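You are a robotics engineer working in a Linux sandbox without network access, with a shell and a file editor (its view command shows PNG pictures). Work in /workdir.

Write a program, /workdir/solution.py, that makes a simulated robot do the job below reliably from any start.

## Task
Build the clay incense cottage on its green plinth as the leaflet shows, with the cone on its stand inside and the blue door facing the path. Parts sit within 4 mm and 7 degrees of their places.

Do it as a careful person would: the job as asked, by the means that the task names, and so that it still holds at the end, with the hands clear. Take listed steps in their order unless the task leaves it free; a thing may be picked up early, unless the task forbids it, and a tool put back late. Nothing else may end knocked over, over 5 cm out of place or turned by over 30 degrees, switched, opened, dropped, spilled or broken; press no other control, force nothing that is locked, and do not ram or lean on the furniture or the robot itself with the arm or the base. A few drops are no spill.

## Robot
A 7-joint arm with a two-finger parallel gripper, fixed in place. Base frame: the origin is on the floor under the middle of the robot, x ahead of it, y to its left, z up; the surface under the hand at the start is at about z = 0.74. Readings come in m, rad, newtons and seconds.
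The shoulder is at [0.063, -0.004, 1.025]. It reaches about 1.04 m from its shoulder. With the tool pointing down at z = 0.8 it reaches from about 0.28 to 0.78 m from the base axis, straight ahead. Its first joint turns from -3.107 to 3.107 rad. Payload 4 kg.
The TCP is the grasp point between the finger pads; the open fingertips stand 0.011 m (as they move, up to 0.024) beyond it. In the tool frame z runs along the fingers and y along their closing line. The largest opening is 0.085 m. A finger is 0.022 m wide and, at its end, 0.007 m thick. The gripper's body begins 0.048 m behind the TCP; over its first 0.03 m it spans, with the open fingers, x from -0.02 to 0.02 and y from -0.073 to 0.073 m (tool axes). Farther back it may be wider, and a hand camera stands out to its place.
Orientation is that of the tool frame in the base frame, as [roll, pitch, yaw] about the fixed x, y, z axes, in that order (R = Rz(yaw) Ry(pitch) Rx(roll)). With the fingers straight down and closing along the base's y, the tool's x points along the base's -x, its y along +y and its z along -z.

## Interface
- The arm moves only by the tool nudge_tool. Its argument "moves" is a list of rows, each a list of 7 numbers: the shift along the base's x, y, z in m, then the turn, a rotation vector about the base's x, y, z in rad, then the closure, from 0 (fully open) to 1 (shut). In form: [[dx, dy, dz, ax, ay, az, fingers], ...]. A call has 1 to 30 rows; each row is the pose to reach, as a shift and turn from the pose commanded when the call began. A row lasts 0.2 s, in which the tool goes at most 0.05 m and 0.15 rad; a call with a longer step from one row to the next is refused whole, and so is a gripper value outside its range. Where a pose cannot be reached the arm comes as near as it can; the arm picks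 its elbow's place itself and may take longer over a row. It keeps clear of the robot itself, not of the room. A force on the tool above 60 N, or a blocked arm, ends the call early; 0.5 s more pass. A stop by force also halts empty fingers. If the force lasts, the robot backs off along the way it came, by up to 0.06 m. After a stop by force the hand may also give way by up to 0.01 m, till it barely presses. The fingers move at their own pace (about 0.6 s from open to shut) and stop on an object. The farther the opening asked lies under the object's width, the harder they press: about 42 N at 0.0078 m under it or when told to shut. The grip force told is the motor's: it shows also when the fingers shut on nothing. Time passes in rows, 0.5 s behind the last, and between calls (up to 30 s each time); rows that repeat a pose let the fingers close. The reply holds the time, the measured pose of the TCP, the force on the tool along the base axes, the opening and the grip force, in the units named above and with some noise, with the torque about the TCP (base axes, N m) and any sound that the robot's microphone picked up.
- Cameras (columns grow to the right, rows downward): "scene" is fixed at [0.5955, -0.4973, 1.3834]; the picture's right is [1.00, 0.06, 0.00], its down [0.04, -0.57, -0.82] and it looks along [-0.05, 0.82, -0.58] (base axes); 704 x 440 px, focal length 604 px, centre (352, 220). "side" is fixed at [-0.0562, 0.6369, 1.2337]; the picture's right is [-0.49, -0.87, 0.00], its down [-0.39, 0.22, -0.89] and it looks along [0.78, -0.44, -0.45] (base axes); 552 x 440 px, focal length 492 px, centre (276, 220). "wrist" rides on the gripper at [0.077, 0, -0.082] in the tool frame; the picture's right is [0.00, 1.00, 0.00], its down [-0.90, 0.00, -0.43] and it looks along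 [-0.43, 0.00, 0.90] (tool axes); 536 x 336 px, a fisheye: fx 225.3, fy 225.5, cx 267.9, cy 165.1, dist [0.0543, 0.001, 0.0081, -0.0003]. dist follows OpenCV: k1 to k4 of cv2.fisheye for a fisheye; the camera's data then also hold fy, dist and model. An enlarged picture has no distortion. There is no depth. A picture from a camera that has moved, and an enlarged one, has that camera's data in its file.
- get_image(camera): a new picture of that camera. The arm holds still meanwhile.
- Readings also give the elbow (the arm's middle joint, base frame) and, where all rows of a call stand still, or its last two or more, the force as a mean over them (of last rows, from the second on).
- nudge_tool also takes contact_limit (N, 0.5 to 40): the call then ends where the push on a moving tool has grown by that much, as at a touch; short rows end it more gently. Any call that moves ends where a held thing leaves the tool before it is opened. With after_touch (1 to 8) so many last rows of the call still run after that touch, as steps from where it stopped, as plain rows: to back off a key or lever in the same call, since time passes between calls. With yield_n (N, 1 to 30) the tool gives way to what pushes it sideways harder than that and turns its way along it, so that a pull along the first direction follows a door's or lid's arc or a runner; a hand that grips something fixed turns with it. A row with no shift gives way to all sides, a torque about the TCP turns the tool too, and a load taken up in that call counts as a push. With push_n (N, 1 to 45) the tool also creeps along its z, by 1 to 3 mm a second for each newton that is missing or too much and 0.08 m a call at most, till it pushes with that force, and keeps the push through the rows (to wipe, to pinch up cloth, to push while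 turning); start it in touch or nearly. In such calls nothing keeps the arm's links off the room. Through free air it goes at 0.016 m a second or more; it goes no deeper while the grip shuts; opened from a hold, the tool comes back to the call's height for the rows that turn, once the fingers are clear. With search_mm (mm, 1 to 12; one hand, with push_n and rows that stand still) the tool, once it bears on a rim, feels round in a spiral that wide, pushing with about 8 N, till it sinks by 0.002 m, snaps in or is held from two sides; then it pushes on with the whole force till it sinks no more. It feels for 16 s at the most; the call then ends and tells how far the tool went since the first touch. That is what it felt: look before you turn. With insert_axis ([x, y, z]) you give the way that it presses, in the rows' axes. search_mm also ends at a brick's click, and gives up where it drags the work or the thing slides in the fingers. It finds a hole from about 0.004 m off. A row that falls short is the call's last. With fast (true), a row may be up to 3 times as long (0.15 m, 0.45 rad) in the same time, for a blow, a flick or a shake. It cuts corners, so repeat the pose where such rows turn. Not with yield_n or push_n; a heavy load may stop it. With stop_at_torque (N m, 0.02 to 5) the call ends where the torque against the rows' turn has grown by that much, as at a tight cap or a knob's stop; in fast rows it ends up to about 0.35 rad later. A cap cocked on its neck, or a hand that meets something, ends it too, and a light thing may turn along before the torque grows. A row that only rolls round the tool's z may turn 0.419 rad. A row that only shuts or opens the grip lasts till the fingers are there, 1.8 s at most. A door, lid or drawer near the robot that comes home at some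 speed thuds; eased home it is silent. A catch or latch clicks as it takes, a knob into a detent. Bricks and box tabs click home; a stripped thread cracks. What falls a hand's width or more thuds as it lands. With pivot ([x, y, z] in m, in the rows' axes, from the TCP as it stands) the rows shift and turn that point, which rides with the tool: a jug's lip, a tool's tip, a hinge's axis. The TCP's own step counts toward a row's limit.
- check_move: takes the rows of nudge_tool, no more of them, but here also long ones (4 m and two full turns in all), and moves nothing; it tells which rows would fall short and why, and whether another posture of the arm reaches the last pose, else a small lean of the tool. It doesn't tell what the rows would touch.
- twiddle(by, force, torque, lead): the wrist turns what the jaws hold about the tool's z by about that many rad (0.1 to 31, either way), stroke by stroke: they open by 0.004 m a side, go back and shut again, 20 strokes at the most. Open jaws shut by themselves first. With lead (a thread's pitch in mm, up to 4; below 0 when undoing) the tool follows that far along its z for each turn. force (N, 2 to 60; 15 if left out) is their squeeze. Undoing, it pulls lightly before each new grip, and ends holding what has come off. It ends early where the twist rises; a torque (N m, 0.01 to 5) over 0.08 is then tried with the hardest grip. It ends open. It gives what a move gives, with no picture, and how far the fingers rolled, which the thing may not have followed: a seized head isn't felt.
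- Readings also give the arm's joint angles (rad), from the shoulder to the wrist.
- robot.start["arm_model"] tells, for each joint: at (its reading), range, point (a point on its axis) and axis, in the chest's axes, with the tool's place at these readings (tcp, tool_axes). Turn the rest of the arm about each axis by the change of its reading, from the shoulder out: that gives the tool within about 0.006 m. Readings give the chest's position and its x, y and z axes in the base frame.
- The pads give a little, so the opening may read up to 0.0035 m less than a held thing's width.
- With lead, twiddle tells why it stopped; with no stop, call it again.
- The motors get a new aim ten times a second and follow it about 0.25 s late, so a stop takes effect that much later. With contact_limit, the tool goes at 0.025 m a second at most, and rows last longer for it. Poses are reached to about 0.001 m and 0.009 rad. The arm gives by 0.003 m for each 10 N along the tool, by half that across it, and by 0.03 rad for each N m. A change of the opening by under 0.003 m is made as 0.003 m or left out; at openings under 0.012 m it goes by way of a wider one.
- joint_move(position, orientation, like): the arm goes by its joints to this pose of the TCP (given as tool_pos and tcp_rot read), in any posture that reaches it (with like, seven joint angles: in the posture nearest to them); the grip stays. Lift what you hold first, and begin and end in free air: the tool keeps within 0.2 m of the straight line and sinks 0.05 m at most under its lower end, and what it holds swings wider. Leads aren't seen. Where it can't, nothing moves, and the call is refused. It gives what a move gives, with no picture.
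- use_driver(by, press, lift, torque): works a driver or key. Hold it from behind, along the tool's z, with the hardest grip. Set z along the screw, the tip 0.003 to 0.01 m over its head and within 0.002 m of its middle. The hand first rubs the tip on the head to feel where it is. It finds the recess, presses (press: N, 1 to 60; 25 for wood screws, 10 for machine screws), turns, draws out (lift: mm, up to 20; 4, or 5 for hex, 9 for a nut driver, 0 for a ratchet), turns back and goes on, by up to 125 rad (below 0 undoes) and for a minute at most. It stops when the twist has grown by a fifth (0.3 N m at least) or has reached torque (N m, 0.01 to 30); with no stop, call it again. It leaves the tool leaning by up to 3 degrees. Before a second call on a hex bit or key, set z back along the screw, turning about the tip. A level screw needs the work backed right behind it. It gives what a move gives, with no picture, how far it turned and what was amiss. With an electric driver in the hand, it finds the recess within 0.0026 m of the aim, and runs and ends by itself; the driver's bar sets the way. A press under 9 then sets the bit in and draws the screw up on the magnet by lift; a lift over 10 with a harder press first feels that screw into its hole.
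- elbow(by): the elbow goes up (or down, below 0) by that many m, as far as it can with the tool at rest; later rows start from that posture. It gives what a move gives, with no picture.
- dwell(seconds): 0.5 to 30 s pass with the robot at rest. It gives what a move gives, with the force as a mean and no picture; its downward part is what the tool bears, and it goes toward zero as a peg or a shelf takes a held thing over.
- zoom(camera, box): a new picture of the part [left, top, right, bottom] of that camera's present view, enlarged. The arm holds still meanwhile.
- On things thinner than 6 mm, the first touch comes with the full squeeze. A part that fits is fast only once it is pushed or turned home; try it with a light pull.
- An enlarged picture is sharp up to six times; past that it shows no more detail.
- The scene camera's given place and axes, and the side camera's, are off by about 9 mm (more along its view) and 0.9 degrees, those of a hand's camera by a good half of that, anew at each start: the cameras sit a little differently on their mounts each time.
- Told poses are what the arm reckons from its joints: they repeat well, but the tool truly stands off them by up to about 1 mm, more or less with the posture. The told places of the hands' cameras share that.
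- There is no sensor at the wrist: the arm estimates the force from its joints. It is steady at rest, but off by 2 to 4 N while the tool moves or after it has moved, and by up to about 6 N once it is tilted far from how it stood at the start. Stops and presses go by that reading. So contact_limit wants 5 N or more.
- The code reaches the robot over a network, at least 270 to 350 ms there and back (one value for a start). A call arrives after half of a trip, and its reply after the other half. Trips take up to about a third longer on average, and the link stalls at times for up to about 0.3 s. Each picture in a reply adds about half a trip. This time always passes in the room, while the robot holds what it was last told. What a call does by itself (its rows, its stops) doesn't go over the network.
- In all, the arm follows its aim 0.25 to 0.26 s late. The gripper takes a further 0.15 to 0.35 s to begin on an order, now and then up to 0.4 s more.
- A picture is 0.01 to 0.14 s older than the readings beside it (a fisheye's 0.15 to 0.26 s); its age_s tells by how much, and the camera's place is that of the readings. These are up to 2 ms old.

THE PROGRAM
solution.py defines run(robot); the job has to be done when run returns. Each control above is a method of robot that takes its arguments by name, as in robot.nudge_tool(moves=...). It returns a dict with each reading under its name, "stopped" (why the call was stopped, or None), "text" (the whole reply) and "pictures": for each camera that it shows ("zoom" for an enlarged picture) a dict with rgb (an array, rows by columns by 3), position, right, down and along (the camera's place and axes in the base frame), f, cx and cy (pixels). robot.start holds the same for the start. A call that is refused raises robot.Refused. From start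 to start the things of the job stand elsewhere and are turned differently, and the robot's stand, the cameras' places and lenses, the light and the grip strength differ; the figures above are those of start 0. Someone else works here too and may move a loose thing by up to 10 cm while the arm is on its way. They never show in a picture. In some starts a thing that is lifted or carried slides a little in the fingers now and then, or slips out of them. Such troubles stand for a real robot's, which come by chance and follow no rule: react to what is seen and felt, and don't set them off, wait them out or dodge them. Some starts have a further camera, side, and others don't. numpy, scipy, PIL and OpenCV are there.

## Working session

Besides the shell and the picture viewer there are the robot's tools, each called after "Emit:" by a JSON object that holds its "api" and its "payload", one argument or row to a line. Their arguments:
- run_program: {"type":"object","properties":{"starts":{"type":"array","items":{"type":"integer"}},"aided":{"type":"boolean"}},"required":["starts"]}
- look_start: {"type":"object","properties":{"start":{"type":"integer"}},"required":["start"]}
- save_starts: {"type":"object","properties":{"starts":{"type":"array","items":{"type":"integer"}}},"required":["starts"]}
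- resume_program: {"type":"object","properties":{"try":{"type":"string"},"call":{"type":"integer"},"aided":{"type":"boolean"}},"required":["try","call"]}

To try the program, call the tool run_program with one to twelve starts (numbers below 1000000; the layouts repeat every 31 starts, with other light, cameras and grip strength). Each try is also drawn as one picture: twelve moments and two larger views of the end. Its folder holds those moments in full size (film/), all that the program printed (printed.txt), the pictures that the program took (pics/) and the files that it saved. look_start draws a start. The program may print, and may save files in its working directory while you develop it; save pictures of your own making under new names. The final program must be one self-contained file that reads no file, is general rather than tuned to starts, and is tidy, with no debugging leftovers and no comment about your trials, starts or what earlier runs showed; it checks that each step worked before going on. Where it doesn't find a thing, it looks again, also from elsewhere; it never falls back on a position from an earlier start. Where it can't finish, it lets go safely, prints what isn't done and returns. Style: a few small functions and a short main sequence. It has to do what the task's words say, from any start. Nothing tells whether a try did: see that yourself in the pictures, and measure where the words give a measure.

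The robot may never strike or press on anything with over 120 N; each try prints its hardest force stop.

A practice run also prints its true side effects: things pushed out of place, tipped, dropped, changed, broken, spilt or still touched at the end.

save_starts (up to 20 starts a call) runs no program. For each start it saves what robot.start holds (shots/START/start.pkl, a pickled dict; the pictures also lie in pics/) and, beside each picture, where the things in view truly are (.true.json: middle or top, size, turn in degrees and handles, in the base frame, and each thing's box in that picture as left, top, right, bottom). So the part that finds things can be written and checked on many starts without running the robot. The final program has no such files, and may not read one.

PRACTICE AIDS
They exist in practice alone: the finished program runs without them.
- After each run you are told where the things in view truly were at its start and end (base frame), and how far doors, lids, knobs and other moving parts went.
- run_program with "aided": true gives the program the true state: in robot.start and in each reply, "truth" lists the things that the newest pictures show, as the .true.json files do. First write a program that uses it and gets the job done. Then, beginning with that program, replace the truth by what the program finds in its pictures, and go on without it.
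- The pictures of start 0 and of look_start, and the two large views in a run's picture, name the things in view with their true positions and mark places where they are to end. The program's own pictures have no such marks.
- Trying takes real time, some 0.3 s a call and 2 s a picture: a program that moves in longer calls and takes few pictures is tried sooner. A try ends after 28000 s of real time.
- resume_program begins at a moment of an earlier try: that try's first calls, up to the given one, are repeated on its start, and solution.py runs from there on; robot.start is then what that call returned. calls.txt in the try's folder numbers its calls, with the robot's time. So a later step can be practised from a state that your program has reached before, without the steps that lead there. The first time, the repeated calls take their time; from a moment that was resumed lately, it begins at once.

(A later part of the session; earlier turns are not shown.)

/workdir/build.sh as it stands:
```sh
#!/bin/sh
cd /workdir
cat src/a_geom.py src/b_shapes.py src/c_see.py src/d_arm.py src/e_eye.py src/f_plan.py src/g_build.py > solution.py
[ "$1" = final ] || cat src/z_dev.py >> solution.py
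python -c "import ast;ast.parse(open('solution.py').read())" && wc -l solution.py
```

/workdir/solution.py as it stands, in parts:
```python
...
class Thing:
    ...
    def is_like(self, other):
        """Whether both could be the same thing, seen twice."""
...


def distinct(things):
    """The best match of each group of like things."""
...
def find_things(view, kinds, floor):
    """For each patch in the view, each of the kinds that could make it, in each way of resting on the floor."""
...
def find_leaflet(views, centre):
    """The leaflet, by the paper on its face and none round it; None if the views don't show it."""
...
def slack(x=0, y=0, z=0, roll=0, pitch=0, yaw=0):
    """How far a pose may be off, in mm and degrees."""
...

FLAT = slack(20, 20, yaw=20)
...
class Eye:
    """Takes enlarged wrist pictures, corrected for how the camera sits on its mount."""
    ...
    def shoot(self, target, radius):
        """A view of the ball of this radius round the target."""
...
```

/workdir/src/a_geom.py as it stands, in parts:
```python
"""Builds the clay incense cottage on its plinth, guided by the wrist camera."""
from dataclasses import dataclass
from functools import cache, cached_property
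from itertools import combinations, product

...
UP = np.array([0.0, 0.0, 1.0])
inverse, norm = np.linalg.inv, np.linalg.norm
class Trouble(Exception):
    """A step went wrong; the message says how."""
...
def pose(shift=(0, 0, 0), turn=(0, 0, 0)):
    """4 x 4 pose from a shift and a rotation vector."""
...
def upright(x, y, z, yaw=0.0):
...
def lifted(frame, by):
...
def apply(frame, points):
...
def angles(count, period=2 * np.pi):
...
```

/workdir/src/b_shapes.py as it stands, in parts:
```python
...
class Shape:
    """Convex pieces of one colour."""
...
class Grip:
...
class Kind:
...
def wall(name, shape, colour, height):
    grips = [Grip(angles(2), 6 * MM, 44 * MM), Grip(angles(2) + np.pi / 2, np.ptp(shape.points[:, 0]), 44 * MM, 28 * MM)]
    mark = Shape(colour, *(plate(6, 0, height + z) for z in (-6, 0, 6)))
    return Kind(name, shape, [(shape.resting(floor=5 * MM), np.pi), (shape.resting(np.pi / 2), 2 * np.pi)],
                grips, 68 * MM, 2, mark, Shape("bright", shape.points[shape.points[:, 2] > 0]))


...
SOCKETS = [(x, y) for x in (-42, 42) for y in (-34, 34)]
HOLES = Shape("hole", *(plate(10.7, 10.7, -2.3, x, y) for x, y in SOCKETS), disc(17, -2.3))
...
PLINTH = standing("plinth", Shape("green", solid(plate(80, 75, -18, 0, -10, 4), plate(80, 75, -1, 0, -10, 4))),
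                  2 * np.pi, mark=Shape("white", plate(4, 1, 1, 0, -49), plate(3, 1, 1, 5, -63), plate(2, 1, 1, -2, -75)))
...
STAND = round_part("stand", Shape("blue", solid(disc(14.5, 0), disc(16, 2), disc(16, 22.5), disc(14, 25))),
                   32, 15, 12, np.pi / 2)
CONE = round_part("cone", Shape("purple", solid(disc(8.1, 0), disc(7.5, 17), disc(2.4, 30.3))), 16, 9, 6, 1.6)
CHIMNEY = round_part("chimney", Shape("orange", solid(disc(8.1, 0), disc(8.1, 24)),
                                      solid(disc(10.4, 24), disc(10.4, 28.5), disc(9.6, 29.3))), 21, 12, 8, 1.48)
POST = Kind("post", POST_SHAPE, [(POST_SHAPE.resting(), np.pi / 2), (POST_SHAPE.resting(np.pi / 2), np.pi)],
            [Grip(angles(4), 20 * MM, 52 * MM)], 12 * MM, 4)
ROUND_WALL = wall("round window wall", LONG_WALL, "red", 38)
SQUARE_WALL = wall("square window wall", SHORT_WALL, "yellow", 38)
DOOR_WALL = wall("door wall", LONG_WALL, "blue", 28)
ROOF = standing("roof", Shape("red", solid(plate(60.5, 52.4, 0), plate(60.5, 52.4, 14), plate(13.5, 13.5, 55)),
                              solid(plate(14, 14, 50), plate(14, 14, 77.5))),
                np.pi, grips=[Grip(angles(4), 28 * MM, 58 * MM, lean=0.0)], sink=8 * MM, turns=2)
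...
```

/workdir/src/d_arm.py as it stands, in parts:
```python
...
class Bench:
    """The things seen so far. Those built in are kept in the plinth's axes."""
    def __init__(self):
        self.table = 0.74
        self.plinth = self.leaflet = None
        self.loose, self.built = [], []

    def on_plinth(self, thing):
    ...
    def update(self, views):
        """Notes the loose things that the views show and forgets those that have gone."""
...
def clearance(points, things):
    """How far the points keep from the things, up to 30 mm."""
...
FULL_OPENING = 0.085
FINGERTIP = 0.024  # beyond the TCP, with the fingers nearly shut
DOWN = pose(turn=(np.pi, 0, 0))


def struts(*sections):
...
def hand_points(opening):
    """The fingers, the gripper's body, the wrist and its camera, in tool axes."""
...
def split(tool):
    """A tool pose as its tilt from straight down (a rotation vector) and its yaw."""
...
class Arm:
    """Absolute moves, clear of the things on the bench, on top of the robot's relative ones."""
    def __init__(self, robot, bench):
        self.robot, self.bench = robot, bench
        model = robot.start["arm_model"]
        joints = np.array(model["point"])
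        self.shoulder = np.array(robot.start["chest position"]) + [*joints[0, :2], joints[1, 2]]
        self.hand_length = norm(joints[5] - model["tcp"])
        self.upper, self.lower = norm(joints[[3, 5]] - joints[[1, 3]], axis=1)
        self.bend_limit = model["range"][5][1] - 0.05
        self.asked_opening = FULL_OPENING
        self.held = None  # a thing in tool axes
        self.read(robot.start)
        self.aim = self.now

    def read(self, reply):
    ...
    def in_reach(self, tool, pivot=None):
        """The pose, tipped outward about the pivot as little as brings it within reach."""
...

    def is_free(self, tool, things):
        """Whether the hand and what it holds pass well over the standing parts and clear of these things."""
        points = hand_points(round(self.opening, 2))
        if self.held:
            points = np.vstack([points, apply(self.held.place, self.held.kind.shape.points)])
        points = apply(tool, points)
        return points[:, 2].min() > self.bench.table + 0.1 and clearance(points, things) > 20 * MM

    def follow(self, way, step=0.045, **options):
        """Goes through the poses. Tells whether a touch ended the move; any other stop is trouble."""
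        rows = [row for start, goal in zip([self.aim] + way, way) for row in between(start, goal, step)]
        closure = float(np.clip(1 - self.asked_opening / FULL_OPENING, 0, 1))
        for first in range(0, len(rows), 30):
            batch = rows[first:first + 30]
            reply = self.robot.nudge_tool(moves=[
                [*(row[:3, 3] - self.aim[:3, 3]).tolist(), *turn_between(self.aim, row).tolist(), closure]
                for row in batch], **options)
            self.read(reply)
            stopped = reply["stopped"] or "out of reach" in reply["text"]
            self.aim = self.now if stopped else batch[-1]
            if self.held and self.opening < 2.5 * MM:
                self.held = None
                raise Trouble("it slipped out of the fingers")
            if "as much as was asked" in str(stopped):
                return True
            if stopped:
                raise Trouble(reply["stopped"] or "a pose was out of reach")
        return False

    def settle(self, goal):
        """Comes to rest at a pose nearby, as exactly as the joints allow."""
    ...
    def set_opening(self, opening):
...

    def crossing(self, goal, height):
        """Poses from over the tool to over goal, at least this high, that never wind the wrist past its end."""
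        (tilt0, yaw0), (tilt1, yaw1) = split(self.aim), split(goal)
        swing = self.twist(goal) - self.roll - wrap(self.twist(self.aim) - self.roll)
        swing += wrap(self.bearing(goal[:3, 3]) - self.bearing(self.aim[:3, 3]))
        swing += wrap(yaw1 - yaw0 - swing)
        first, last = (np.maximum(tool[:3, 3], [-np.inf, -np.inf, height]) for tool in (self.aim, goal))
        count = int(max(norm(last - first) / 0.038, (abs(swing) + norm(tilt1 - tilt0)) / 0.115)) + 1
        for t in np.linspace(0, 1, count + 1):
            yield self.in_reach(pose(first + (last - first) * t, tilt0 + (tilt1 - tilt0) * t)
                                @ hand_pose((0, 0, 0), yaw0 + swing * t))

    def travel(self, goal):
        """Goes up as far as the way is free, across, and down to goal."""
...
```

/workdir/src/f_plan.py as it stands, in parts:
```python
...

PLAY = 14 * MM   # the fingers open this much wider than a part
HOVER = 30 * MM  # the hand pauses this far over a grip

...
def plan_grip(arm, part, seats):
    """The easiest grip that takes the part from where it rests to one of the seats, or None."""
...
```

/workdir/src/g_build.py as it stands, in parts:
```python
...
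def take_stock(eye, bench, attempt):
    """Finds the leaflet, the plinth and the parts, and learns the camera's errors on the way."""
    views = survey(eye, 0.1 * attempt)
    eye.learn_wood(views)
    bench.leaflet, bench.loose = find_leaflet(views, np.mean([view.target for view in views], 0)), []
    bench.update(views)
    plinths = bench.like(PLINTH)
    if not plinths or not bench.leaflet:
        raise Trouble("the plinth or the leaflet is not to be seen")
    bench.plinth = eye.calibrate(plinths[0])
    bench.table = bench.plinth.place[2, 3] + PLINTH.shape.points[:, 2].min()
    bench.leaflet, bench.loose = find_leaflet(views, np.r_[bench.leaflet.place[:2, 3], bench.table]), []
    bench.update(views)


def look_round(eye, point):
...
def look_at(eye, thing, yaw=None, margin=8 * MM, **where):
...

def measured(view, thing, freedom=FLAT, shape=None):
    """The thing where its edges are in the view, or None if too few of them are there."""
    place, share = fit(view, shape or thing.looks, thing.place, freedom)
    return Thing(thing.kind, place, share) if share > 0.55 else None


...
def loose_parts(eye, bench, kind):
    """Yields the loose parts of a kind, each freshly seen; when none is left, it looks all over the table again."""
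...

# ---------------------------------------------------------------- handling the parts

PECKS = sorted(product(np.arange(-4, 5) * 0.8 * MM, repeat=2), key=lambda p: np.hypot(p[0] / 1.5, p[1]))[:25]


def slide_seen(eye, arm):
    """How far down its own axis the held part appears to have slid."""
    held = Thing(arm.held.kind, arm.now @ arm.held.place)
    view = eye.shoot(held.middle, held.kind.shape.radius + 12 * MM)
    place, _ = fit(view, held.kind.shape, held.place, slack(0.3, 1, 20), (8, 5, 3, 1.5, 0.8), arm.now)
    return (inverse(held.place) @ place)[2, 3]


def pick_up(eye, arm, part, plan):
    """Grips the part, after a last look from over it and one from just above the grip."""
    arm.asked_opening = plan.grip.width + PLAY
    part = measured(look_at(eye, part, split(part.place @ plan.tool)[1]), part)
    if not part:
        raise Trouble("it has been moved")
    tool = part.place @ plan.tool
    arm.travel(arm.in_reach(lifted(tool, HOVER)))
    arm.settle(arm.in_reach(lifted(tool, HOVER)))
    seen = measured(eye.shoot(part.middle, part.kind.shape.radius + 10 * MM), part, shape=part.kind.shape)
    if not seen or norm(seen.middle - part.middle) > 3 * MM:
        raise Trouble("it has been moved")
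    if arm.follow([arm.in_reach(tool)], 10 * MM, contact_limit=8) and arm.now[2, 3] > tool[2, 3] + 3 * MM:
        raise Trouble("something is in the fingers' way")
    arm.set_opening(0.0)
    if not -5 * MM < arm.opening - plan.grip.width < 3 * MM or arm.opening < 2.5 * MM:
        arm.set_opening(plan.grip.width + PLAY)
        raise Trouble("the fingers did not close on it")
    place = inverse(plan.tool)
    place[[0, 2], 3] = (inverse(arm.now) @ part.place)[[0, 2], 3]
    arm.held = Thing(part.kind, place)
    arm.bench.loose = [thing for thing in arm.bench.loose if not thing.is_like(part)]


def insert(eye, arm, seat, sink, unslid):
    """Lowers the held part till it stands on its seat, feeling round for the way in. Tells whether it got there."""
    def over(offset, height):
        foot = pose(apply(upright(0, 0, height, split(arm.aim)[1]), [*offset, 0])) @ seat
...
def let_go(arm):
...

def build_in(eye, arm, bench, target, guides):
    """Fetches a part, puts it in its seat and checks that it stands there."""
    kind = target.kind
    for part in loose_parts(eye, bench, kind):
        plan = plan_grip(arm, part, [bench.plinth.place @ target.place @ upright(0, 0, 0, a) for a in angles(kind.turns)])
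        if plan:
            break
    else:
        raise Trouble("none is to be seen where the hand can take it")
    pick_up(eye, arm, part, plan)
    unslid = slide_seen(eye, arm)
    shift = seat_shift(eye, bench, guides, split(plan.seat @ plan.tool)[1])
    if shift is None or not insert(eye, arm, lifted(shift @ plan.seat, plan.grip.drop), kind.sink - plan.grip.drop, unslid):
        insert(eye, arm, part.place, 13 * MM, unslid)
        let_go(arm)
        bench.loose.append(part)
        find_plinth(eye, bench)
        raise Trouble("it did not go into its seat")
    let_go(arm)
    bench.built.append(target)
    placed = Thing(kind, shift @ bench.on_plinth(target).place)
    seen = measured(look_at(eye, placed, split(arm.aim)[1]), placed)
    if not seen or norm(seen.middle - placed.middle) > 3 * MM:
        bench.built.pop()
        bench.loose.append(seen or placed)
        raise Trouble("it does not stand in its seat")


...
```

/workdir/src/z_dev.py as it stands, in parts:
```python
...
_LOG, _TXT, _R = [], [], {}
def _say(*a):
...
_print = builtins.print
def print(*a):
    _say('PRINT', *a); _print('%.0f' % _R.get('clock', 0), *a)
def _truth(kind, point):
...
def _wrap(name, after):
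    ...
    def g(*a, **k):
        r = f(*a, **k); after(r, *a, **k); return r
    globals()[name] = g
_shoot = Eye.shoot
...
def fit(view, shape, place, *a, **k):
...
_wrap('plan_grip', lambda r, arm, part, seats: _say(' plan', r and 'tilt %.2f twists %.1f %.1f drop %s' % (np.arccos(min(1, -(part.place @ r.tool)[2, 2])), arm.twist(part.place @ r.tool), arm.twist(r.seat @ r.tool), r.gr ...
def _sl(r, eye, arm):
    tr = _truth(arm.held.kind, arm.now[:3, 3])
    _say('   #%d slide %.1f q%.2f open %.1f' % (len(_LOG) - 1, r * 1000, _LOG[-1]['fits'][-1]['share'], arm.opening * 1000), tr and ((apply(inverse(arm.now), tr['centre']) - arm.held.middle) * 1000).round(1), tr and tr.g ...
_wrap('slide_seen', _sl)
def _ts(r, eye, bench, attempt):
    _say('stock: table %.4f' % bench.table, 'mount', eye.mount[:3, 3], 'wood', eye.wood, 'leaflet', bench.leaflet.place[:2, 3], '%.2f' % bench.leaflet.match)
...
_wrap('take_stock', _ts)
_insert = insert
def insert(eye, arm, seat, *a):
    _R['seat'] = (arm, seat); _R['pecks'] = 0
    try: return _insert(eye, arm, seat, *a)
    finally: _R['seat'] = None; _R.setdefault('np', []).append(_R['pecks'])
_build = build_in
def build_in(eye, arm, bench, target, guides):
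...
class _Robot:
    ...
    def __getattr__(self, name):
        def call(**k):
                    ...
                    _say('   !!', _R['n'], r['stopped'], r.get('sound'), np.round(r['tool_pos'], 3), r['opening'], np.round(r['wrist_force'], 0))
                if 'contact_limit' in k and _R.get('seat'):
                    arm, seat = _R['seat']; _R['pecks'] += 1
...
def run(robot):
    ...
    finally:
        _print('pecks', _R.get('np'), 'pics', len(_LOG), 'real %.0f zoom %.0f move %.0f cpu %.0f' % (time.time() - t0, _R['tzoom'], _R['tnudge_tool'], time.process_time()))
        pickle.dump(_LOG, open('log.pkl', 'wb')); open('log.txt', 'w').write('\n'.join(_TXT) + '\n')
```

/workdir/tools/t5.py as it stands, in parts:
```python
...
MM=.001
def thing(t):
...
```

View /workdir/runs/011_start0/film/10_383s.png

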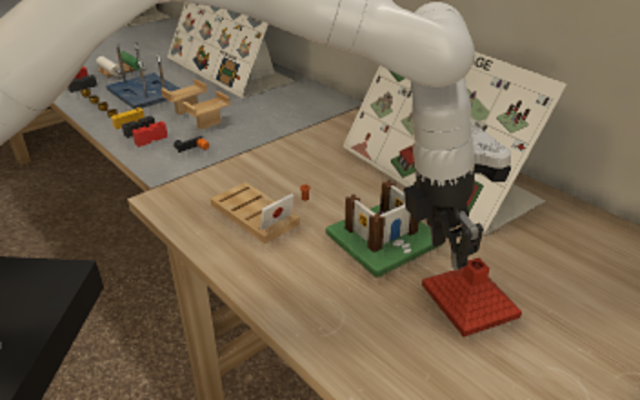

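```bash
cd /workdir && mkdir -p old/v2 && cp src/* old/v2/ && python - <<'EOF'
import re
p='src/g_build.py'; s=open(p).read()
s=s.replace("find_leaflet(views, np.mean([view.target for view in views], 0)), []","find_leaflet(views), []")
s=s.replace("find_leaflet(views, np.r_[bench.leaflet.place[:2, 3], bench.table]), []","find_leaflet(views) or bench.leaflet, []")
s=s.replace('''def measured(view, thing, freedom=FLAT, shape=None):
    """The thing where its edges are in the view, or None if too few of them are there."""
    place, share = fit(view, shape or thing.looks, thing.place, freedom)
    return Thing(thing.kind, place, share) if share > 0.55 else None
''','''def measured(view, thing, freedom=FLAT, shape=None, least=0.55):
    """The thing where its edges are in the view, or None if too few of them are there."""
    place, share = fit(view, shape or thing.looks, thing.place, freedom)
    return Thing(thing.kind, place, share) if share > least else None
''')
i=s.index('# ---------------------------------------------------------------- handling the parts')
s=s[:i]+'''# ---------------------------------------------------------------- handling the parts

PECKS = sorted(product(np.arange(-4, 5) * 0.8 * MM, repeat=2), key=lambda p: np.hypot(p[0] / 1.5, p[1]))[:25]


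def pick_up(eye, arm, part, plan):
    """Grips the part, after a last look from over it and one from just above the grip."""
    arm.asked_opening = plan.grip.width + PLAY
    part = measured(look_at(eye, part, split(part.place @ plan.tool)[1]), part)
    if not part:
        raise Trouble("it has been moved")
    tool = part.place @ plan.tool
    arm.travel(arm.in_reach(lifted(tool, HOVER)))
    arm.settle(arm.in_reach(lifted(tool, HOVER)))
    seen = measured(eye.shoot(part.middle, part.kind.shape.radius + 10 * MM), part, FLAT, part.kind.shape, 0.3)
    if not seen or norm(seen.middle - part.middle) > 3 * MM:
        raise Trouble("it has been moved")
    if arm.follow([arm.in_reach(tool)], 4 * MM, contact_limit=8) and arm.now[2, 3] > tool[2, 3] + 3 * MM:
        raise Trouble("something is in the fingers' way")
    arm.set_opening(0.0)
    if not -5 * MM < arm.opening - plan.grip.width < 3 * MM or arm.opening < 2.5 * MM:
        arm.let_go()
        raise Trouble("the fingers did not close on it")
    place = inverse(plan.tool)
    place[[0, 2], 3] = (inverse(arm.now) @ part.place)[[0, 2], 3]
    arm.held, arm.source = Thing(part.kind, place), part
    arm.bench.loose = [thing for thing in arm.bench.loose if not thing.is_like(part)]


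def lower(arm, place, rim):
    """Lowers the held part onto a place, slowest at the height of its rim, and gives the height at which it bears."""
    def height():
        return (arm.now @ arm.held.place)[2, 3] - place[2, 3]

    def descend(force):
        heights = np.arange(height() - MM, -11 * MM, -1.5 * MM)
        heights = heights[(np.minimum(abs(heights - rim), abs(heights)) < 4 * MM) | (np.arange(len(heights)) % 3 == 2)]
        arm.follow([arm.holding(place, h) for h in heights], contact_limit=force)

    if not arm.follow([arm.holding(place, rim + 6 * MM)], 4 * MM, contact_limit=6):
        arm.settle(arm.holding(place, rim + 6 * MM))
        descend(6)
    if 3 * MM < height() < rim - 2.5 * MM:
        descend(10)
    return height()


def insert(arm, seat, sink):
    """Stands the held part in its seat, feeling round for the way in."""
    arm.travel(arm.holding(seat, sink + SLIDE))
    for offset in PECKS:
        spot = pose(apply(upright(0, 0, 0, split(arm.aim)[1]), [*offset, 0])) @ seat
        arm.follow([arm.holding(spot, sink + SLIDE)])
        height = lower(arm, spot, sink)
        if height < min(sink / 2, SLIDE):
            return
        arm.follow([arm.holding(spot, sink + SLIDE)], 10 * MM)
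        if height < SLIDE and abs(height - sink) > 2.5 * MM:
            raise Trouble("it has slid in the fingers")
    raise Trouble("it does not go into its seat")


def put_back(arm):
    """Sets the held part down where it was taken from."""
    arm.travel(arm.holding(arm.source.place, 15 * MM + SLIDE))
    lower(arm, arm.source.place, 0.0)
    arm.let_go()
    arm.bench.loose.append(arm.source)


def withdraw(arm):
    """Sets down what the hand still holds and takes the hand up, clear of everything."""
    with suppress(Trouble):
        if arm.held:
            put_back(arm)
    with suppress(Trouble):
        if arm.held:
            arm.follow([lifted(arm.aim, arm.bench.table - arm.aim[2, 3])], 4 * MM, contact_limit=6)
            arm.let_go()
        arm.follow([arm.in_reach(lifted(arm.aim, max(arm.bench.table + 0.33 - arm.aim[2, 3], 0)))])


# ---------------------------------------------------------------- the cottage

def leaflet_steps():
    """Each part where it belongs, in the plinth's axes, with the things that its seat is found by."""
    def at(kind, x, y, z, yaw=0.0):
        return Thing(kind, upright(x * MM, y * MM, z * MM, yaw))

    holes = [at(Kind("hole", Shape("hole", rim), []), 0, 0, 0) for rim in HOLES.pieces]
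    stand, roof, posts = at(STAND, 0, 0, -12), at(ROOF, 0, 0, 60), [at(POST, x, y, -12) for x, y in SOCKETS]
    return [(stand, holes[4:]), (at(CONE, 0, 0, 7), [stand]), *((post, [hole]) for post, hole in zip(posts, holes)),
            (at(ROUND_WALL, 0, 34, 0), posts[1::2]), (at(SQUARE_WALL, -42, 0, 0, np.pi / 2), posts[:2]),
            (at(SQUARE_WALL, 42, 0, 0, np.pi / 2), posts[2:]), (at(DOOR_WALL, 0, -34, 0), posts[::2]),
            (roof, posts[::3]), (at(CHIMNEY, 0, 0, 130), [roof])]


def find_plinth(eye, bench):
    """Looks whether the plinth has been moved, and where to."""
    view = look_round(eye, bench.plinth.middle)
    if not measured(view, bench.plinth):
        for guess in distinct(find_things(view, [PLINTH], bench.table)):
            bench.plinth = measured(look_at(eye, guess), guess) or bench.plinth
    bench.update([view])


def seat_shift(eye, bench, guides, yaw):
    """How far the guides stand from where they are thought to be, as a pose."""
    shifts = []
    for guide in map(bench.on_plinth, guides):
        seen = measured(look_at(eye, guide, yaw), guide, slack(20, 20, yaw=3))
        if not seen:
            raise Trouble("its seat is not where it was")
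        shifts.append(seen.middle - guide.middle)
    return pose(np.mean(shifts, 0))


def fetch(eye, arm, bench, target):
    """Takes up a part for this place, and gives the plan by which it is held."""
    seats = [bench.plinth.place @ target.place @ upright(0, 0, 0, turn) for turn in angles(target.kind.turns)]
    for part in loose_parts(eye, bench, target.kind):
        plan = plan_grip(arm, part, seats)
        if plan:
            pick_up(eye, arm, part, plan)
            return plan
    raise Trouble("none is to be seen where the hand can take it")


def build_in(eye, arm, bench, target, guides, attempt):
    """Fetches a part, puts it in its seat and checks that it stands there."""
    if arm.held:
        put_back(arm)
    if attempt:
        find_plinth(eye, bench)
    plan = fetch(eye, arm, bench, target)
    shift = seat_shift(eye, bench, guides, split(plan.seat @ plan.tool)[1])
    insert(arm, lifted(shift @ plan.seat, plan.grip.drop), target.kind.sink - plan.grip.drop)
    arm.let_go()
    bench.built.append(target)
    placed = Thing(target.kind, shift @ bench.on_plinth(target).place)
    seen = measured(look_at(eye, placed, split(arm.aim)[1]), placed)
    if not seen or norm(seen.middle - placed.middle) > 3 * MM:
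        bench.built.pop()
        bench.loose.append(seen or placed)
        raise Trouble("it does not stand in its seat")


def persist(robot, what, step, times):
    """Repeats a step till it works."""
    for attempt in range(times):
        try:
            return step(attempt)
        except (Trouble, robot.Refused) as trouble:
            print(f"{what}: {trouble}")
    raise Trouble(f"{what} failed {times} times")


def run(robot):
    bench = Bench()
    arm = Arm(robot, bench)
    eye = Eye(robot, arm)
    steps = leaflet_steps()
    try:
        persist(robot, "looking over the table", partial(take_stock, eye, bench), 3)
        for target, guides in steps:
            persist(robot, target.kind.name, partial(build_in, eye, arm, bench, target, guides), 6)
        print("The cottage is built.")
    except Trouble as trouble:
        print(f"Stopped, as {trouble}. Not built in:", ", ".join(t.kind.name for t, _ in steps[len(bench.built):]))
    withdraw(arm)
'''
open(p,'w').write(s)

p='src/a_geom.py'; s=open(p).read()
s=s.replace("from dataclasses import dataclass\nfrom functools import cache, cached_property\n","from contextlib import suppress\nfrom dataclasses import dataclass\nfrom functools import cache, cached_property, partial\n")
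open(p,'w').write(s)

p='src/b_shapes.py'; s=open(p).read()
s=s.replace("Grip(angles(2), 6 * MM, 44 * MM)","Grip(angles(2), 6 * MM, 38 * MM)").replace("20 * MM, 52 * MM","20 * MM, 44 * MM")
open(p,'w').write(s)

p='src/d_arm.py'; s=open(p).read()
s=s.replace('''FINGERTIP = 0.024  # beyond the TCP, with the fingers nearly shut
''','''FINGERTIP = 0.024  # beyond the TCP, with the fingers nearly shut
PLAY = 0.014       # the fingers open this much wider than a part
SLIDE = 0.025      # a held part may hang this much lower than it was gripped
''')
s=s.replace("        self.held = None  # a thing in tool axes\n","        self.held = self.source = None  # the part in the hand, in tool axes, and as it was found\n")
s=s.replace('''        points = hand_points(round(self.opening, 2))
        if self.held:
            points = np.vstack([points, apply(self.held.place, self.held.kind.shape.points)])
        points = apply(tool, points)
        return points[:, 2].min() > self.bench.table + 0.1 and clearance(points, things) > 20 * MM
''','''        points = apply(tool, hand_points(round(self.opening, 2)))
        if self.held:
            load = apply(tool @ self.held.place, self.held.kind.shape.points)
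            points = np.vstack([points, load, load - (SLIDE - 15 * MM) * UP])
        return points[:, 2].min() > self.bench.table + 0.1 and clearance(points, things) > 20 * MM
''')
s=s.replace('''    def is_free(self, tool, things):''','''    def holding(self, place, height):
        """The tool's pose that holds the part this high over a place."""
        place = lifted(place, height)
        return self.in_reach(place @ inverse(self.held.place), place[:3, 3])

    def is_free(self, tool, things):''')
s=s.replace('''            if self.held and self.opening < 2.5 * MM:
                self.held = None
''','''            if self.held and (self.opening < 2.5 * MM or "left the tool" in str(stopped)):
                self.bench.lost, self.held = self.now[:3, 3], None
''')
s=s.replace('''    def crossing(self, goal, height):''','''    def let_go(self):
        self.held = None
        self.set_opening(min(self.opening + PLAY, FULL_OPENING))

    def crossing(self, goal, height):''')
s=s.replace("        self.plinth = self.leaflet = None\n","        self.plinth = self.leaflet = None\n        self.lost = None  # where a part has just been lost\n")
open(p,'w').write(s)

p='src/f_plan.py'; s=open(p).read()
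s=s.replace("PLAY = 14 * MM   # the fingers open this much wider than a part\n","")
open(p,'w').write(s)

p='src/z_dev.py'; s=open(p).read()
a=s.index("def _sl("); b=s.index("def _ts(")
s=s[:a]+s[b:]
s=s.replace('''_insert = insert
def insert(eye, arm, seat, *a):
    _R['seat'] = (arm, seat); _R['pecks'] = 0
    try: return _insert(eye, arm, seat, *a)
    finally: _R['seat'] = None; _R.setdefault('np', []).append(_R['pecks'])
''','''_lower = lower
def lower(arm, place, rim):
    h = _lower(arm, place, rim); _R['np'][-1] += 1
    _say('   peck', ((arm.now @ arm.held.place - place)[:3, 3] * 1000).round(1), 'rim %.0f open %.1f' % (rim * 1000, arm.opening * 1000), _R['force'], 'call', _R['n']); return h
''')
s=s.replace('''def build_in(eye, arm, bench, target, guides):
    _say('==', target.kind.name, 'call', _R['n']); return _build(eye, arm, bench, target, guides)''','''def build_in(eye, arm, bench, target, guides, attempt):
    _R.setdefault('np', []).append(0)
    _say('==', target.kind.name, 'call', _R['n']); return _build(eye, arm, bench, target, guides, attempt)''')
a=s.index("                if 'contact_limit' in k and"); b=s.index("            return r\n        return call")
s=s[:a]+"                _R['force'] = np.round(r['wrist_force'], 0)\n"+s[b:]
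s=s.replace("_print('%.0f' % _R.get('clock', 0), *a)","_print('%.0f' % _R.get('clock', 0), ' '.join(a)[:90])")
s=s.replace("""_print('pecks', _R.get('np'), 'pics', len(_LOG), 'real %.0f zoom %.0f move %.0f cpu %.0f' % (time.time() - t0, _R['tzoom'], _R['tnudge_tool'], time.process_time()))""","""_print('pecks', ' '.join(map(str, _R.get('np', []))), 'pics', len(_LOG), 'real %.0f' % (time.time() - t0))""")
open(p,'w').write(s)
EOF
./build.sh && python -m pyflakes solution.py 2>/dev/null | head; cat tools/t5.py
```

```text
1127 solution.py
import sys,json; sys.path.insert(0,'tools')
from load import *
m=src('a_geom','b_shapes','c_see','d_arm','e_eye','f_plan')
MM=.001
def thing(t):
    k=[k for k in m.LOOSE if k.name in t['name']]
    if not k: return None
    k=k[0]; p=m.upright(*t['centre'][:2],t['foot_top_z'][0],np.radians(t['yaw']))
    if k is m.PLINTH: p=p@m.pose((0,.01,.018))
    return m.Thing(k,p)
def scene(s):
    st=pickle.load(open(f'shots/{s}/start.pkl','rb'))
    T={}
    import glob
    for f in glob.glob(f'shots/{s}/pics/*.true.json'):
        j=json.load(open(f)); j=j if isinstance(j,list) else j.get('things',j)
        for t in j: T[t['name'],tuple(t['centre'])]=t
    b=m.Bench(); th=[x for x in map(thing,T.values()) if x]
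    b.plinth=[t for t in th if t.kind is m.PLINTH][0]; b.loose=[t for t in th if t.kind is not m.PLINTH]
    E=eye(); v=m.View(st['pictures']['scene'],E,None,0)
    px=np.rint(v.project(np.array([b.plinth.middle+[x,y,-.01] for x in np.linspace(-.15,.15,15) for y in np.linspace(-.15,.15,15)]))).astype(int).clip(0,v.size-1)
    E.wood=np.median(v.tones[px[:,1],px[:,0]],0)
    v.scores['paper']=np.clip(np.minimum(15*((v.tones-E.wood)[...,1]-.03),15*(-(v.tones-E.wood)[...,0]-.03)),-1,1)
    return st,b,v
def steps():
    S=[(m.STAND,m.upright(0,0,-.012)),(m.CONE,m.upright(0,0,.007))]+[(m.POST,m.upright(x*MM,y*MM,-.012)) for x,y in m.SOCKETS]
    S+=[(m.ROUND_WALL,m.upright(0,.034,0)),(m.SQUARE_WALL,m.upright(-.042,0,0,np.pi/2)),(m.SQUARE_WALL,m.upright(.042,0,0,np.pi/2)),(m.DOOR_WALL,m.upright(0,-.034,0)),(m.ROOF,m.upright(0,0,.06)),(m.CHIMNEY,m.upright(0,0,.13))]
    return S
if __name__=='__main__':
  for s in map(int,sys.argv[1:]):
    st,b,v=scene(s); arm=m.Arm(types.SimpleNamespace(start=st),b); o=[]; t0=time.time()
    for k,loc in steps():
        c=[t for t in b.loose if t.kind is k]; seat=b.plinth.place@loc
        if c:
            part=c[0]; pl=m.plan_grip(arm,part,[seat@m.upright(0,0,0,a) for a in m.angles(k.turns)])
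            if pl is None: o.append(k.name[:3]+':NONE')
            else:
                put=pl.seat@np.linalg.inv(part.place)@pl.pick; things=[t for t in b.obstacles() if t is not part]
                gaps=[m.clearance(m.apply(t,m.hand_points(pl.grip.width+m.PLAY)),things)*1000 for t in (pl.pick,put)]
                ov=arm.overreach(m.lifted(put,k.sink+.01))*1000
                o.append('%s:%.1f'%(k.name[:3],np.arccos(-pl.pick[2,2]))+('g%d'%min(gaps) if min(gaps)<9 else '')+('o%d'%ov if ov>0 else '')+('E' if pl.grip.drop else ''))
            b.loose.remove(part)
        else: o.append('?')
        b.built.append(m.Thing(k,loc))
    print(s,'r%.2f'%np.linalg.norm(b.plinth.middle[:2]-arm.shoulder[:2]),' '.join(o),'%.0fs'%(time.time()-t0))
```

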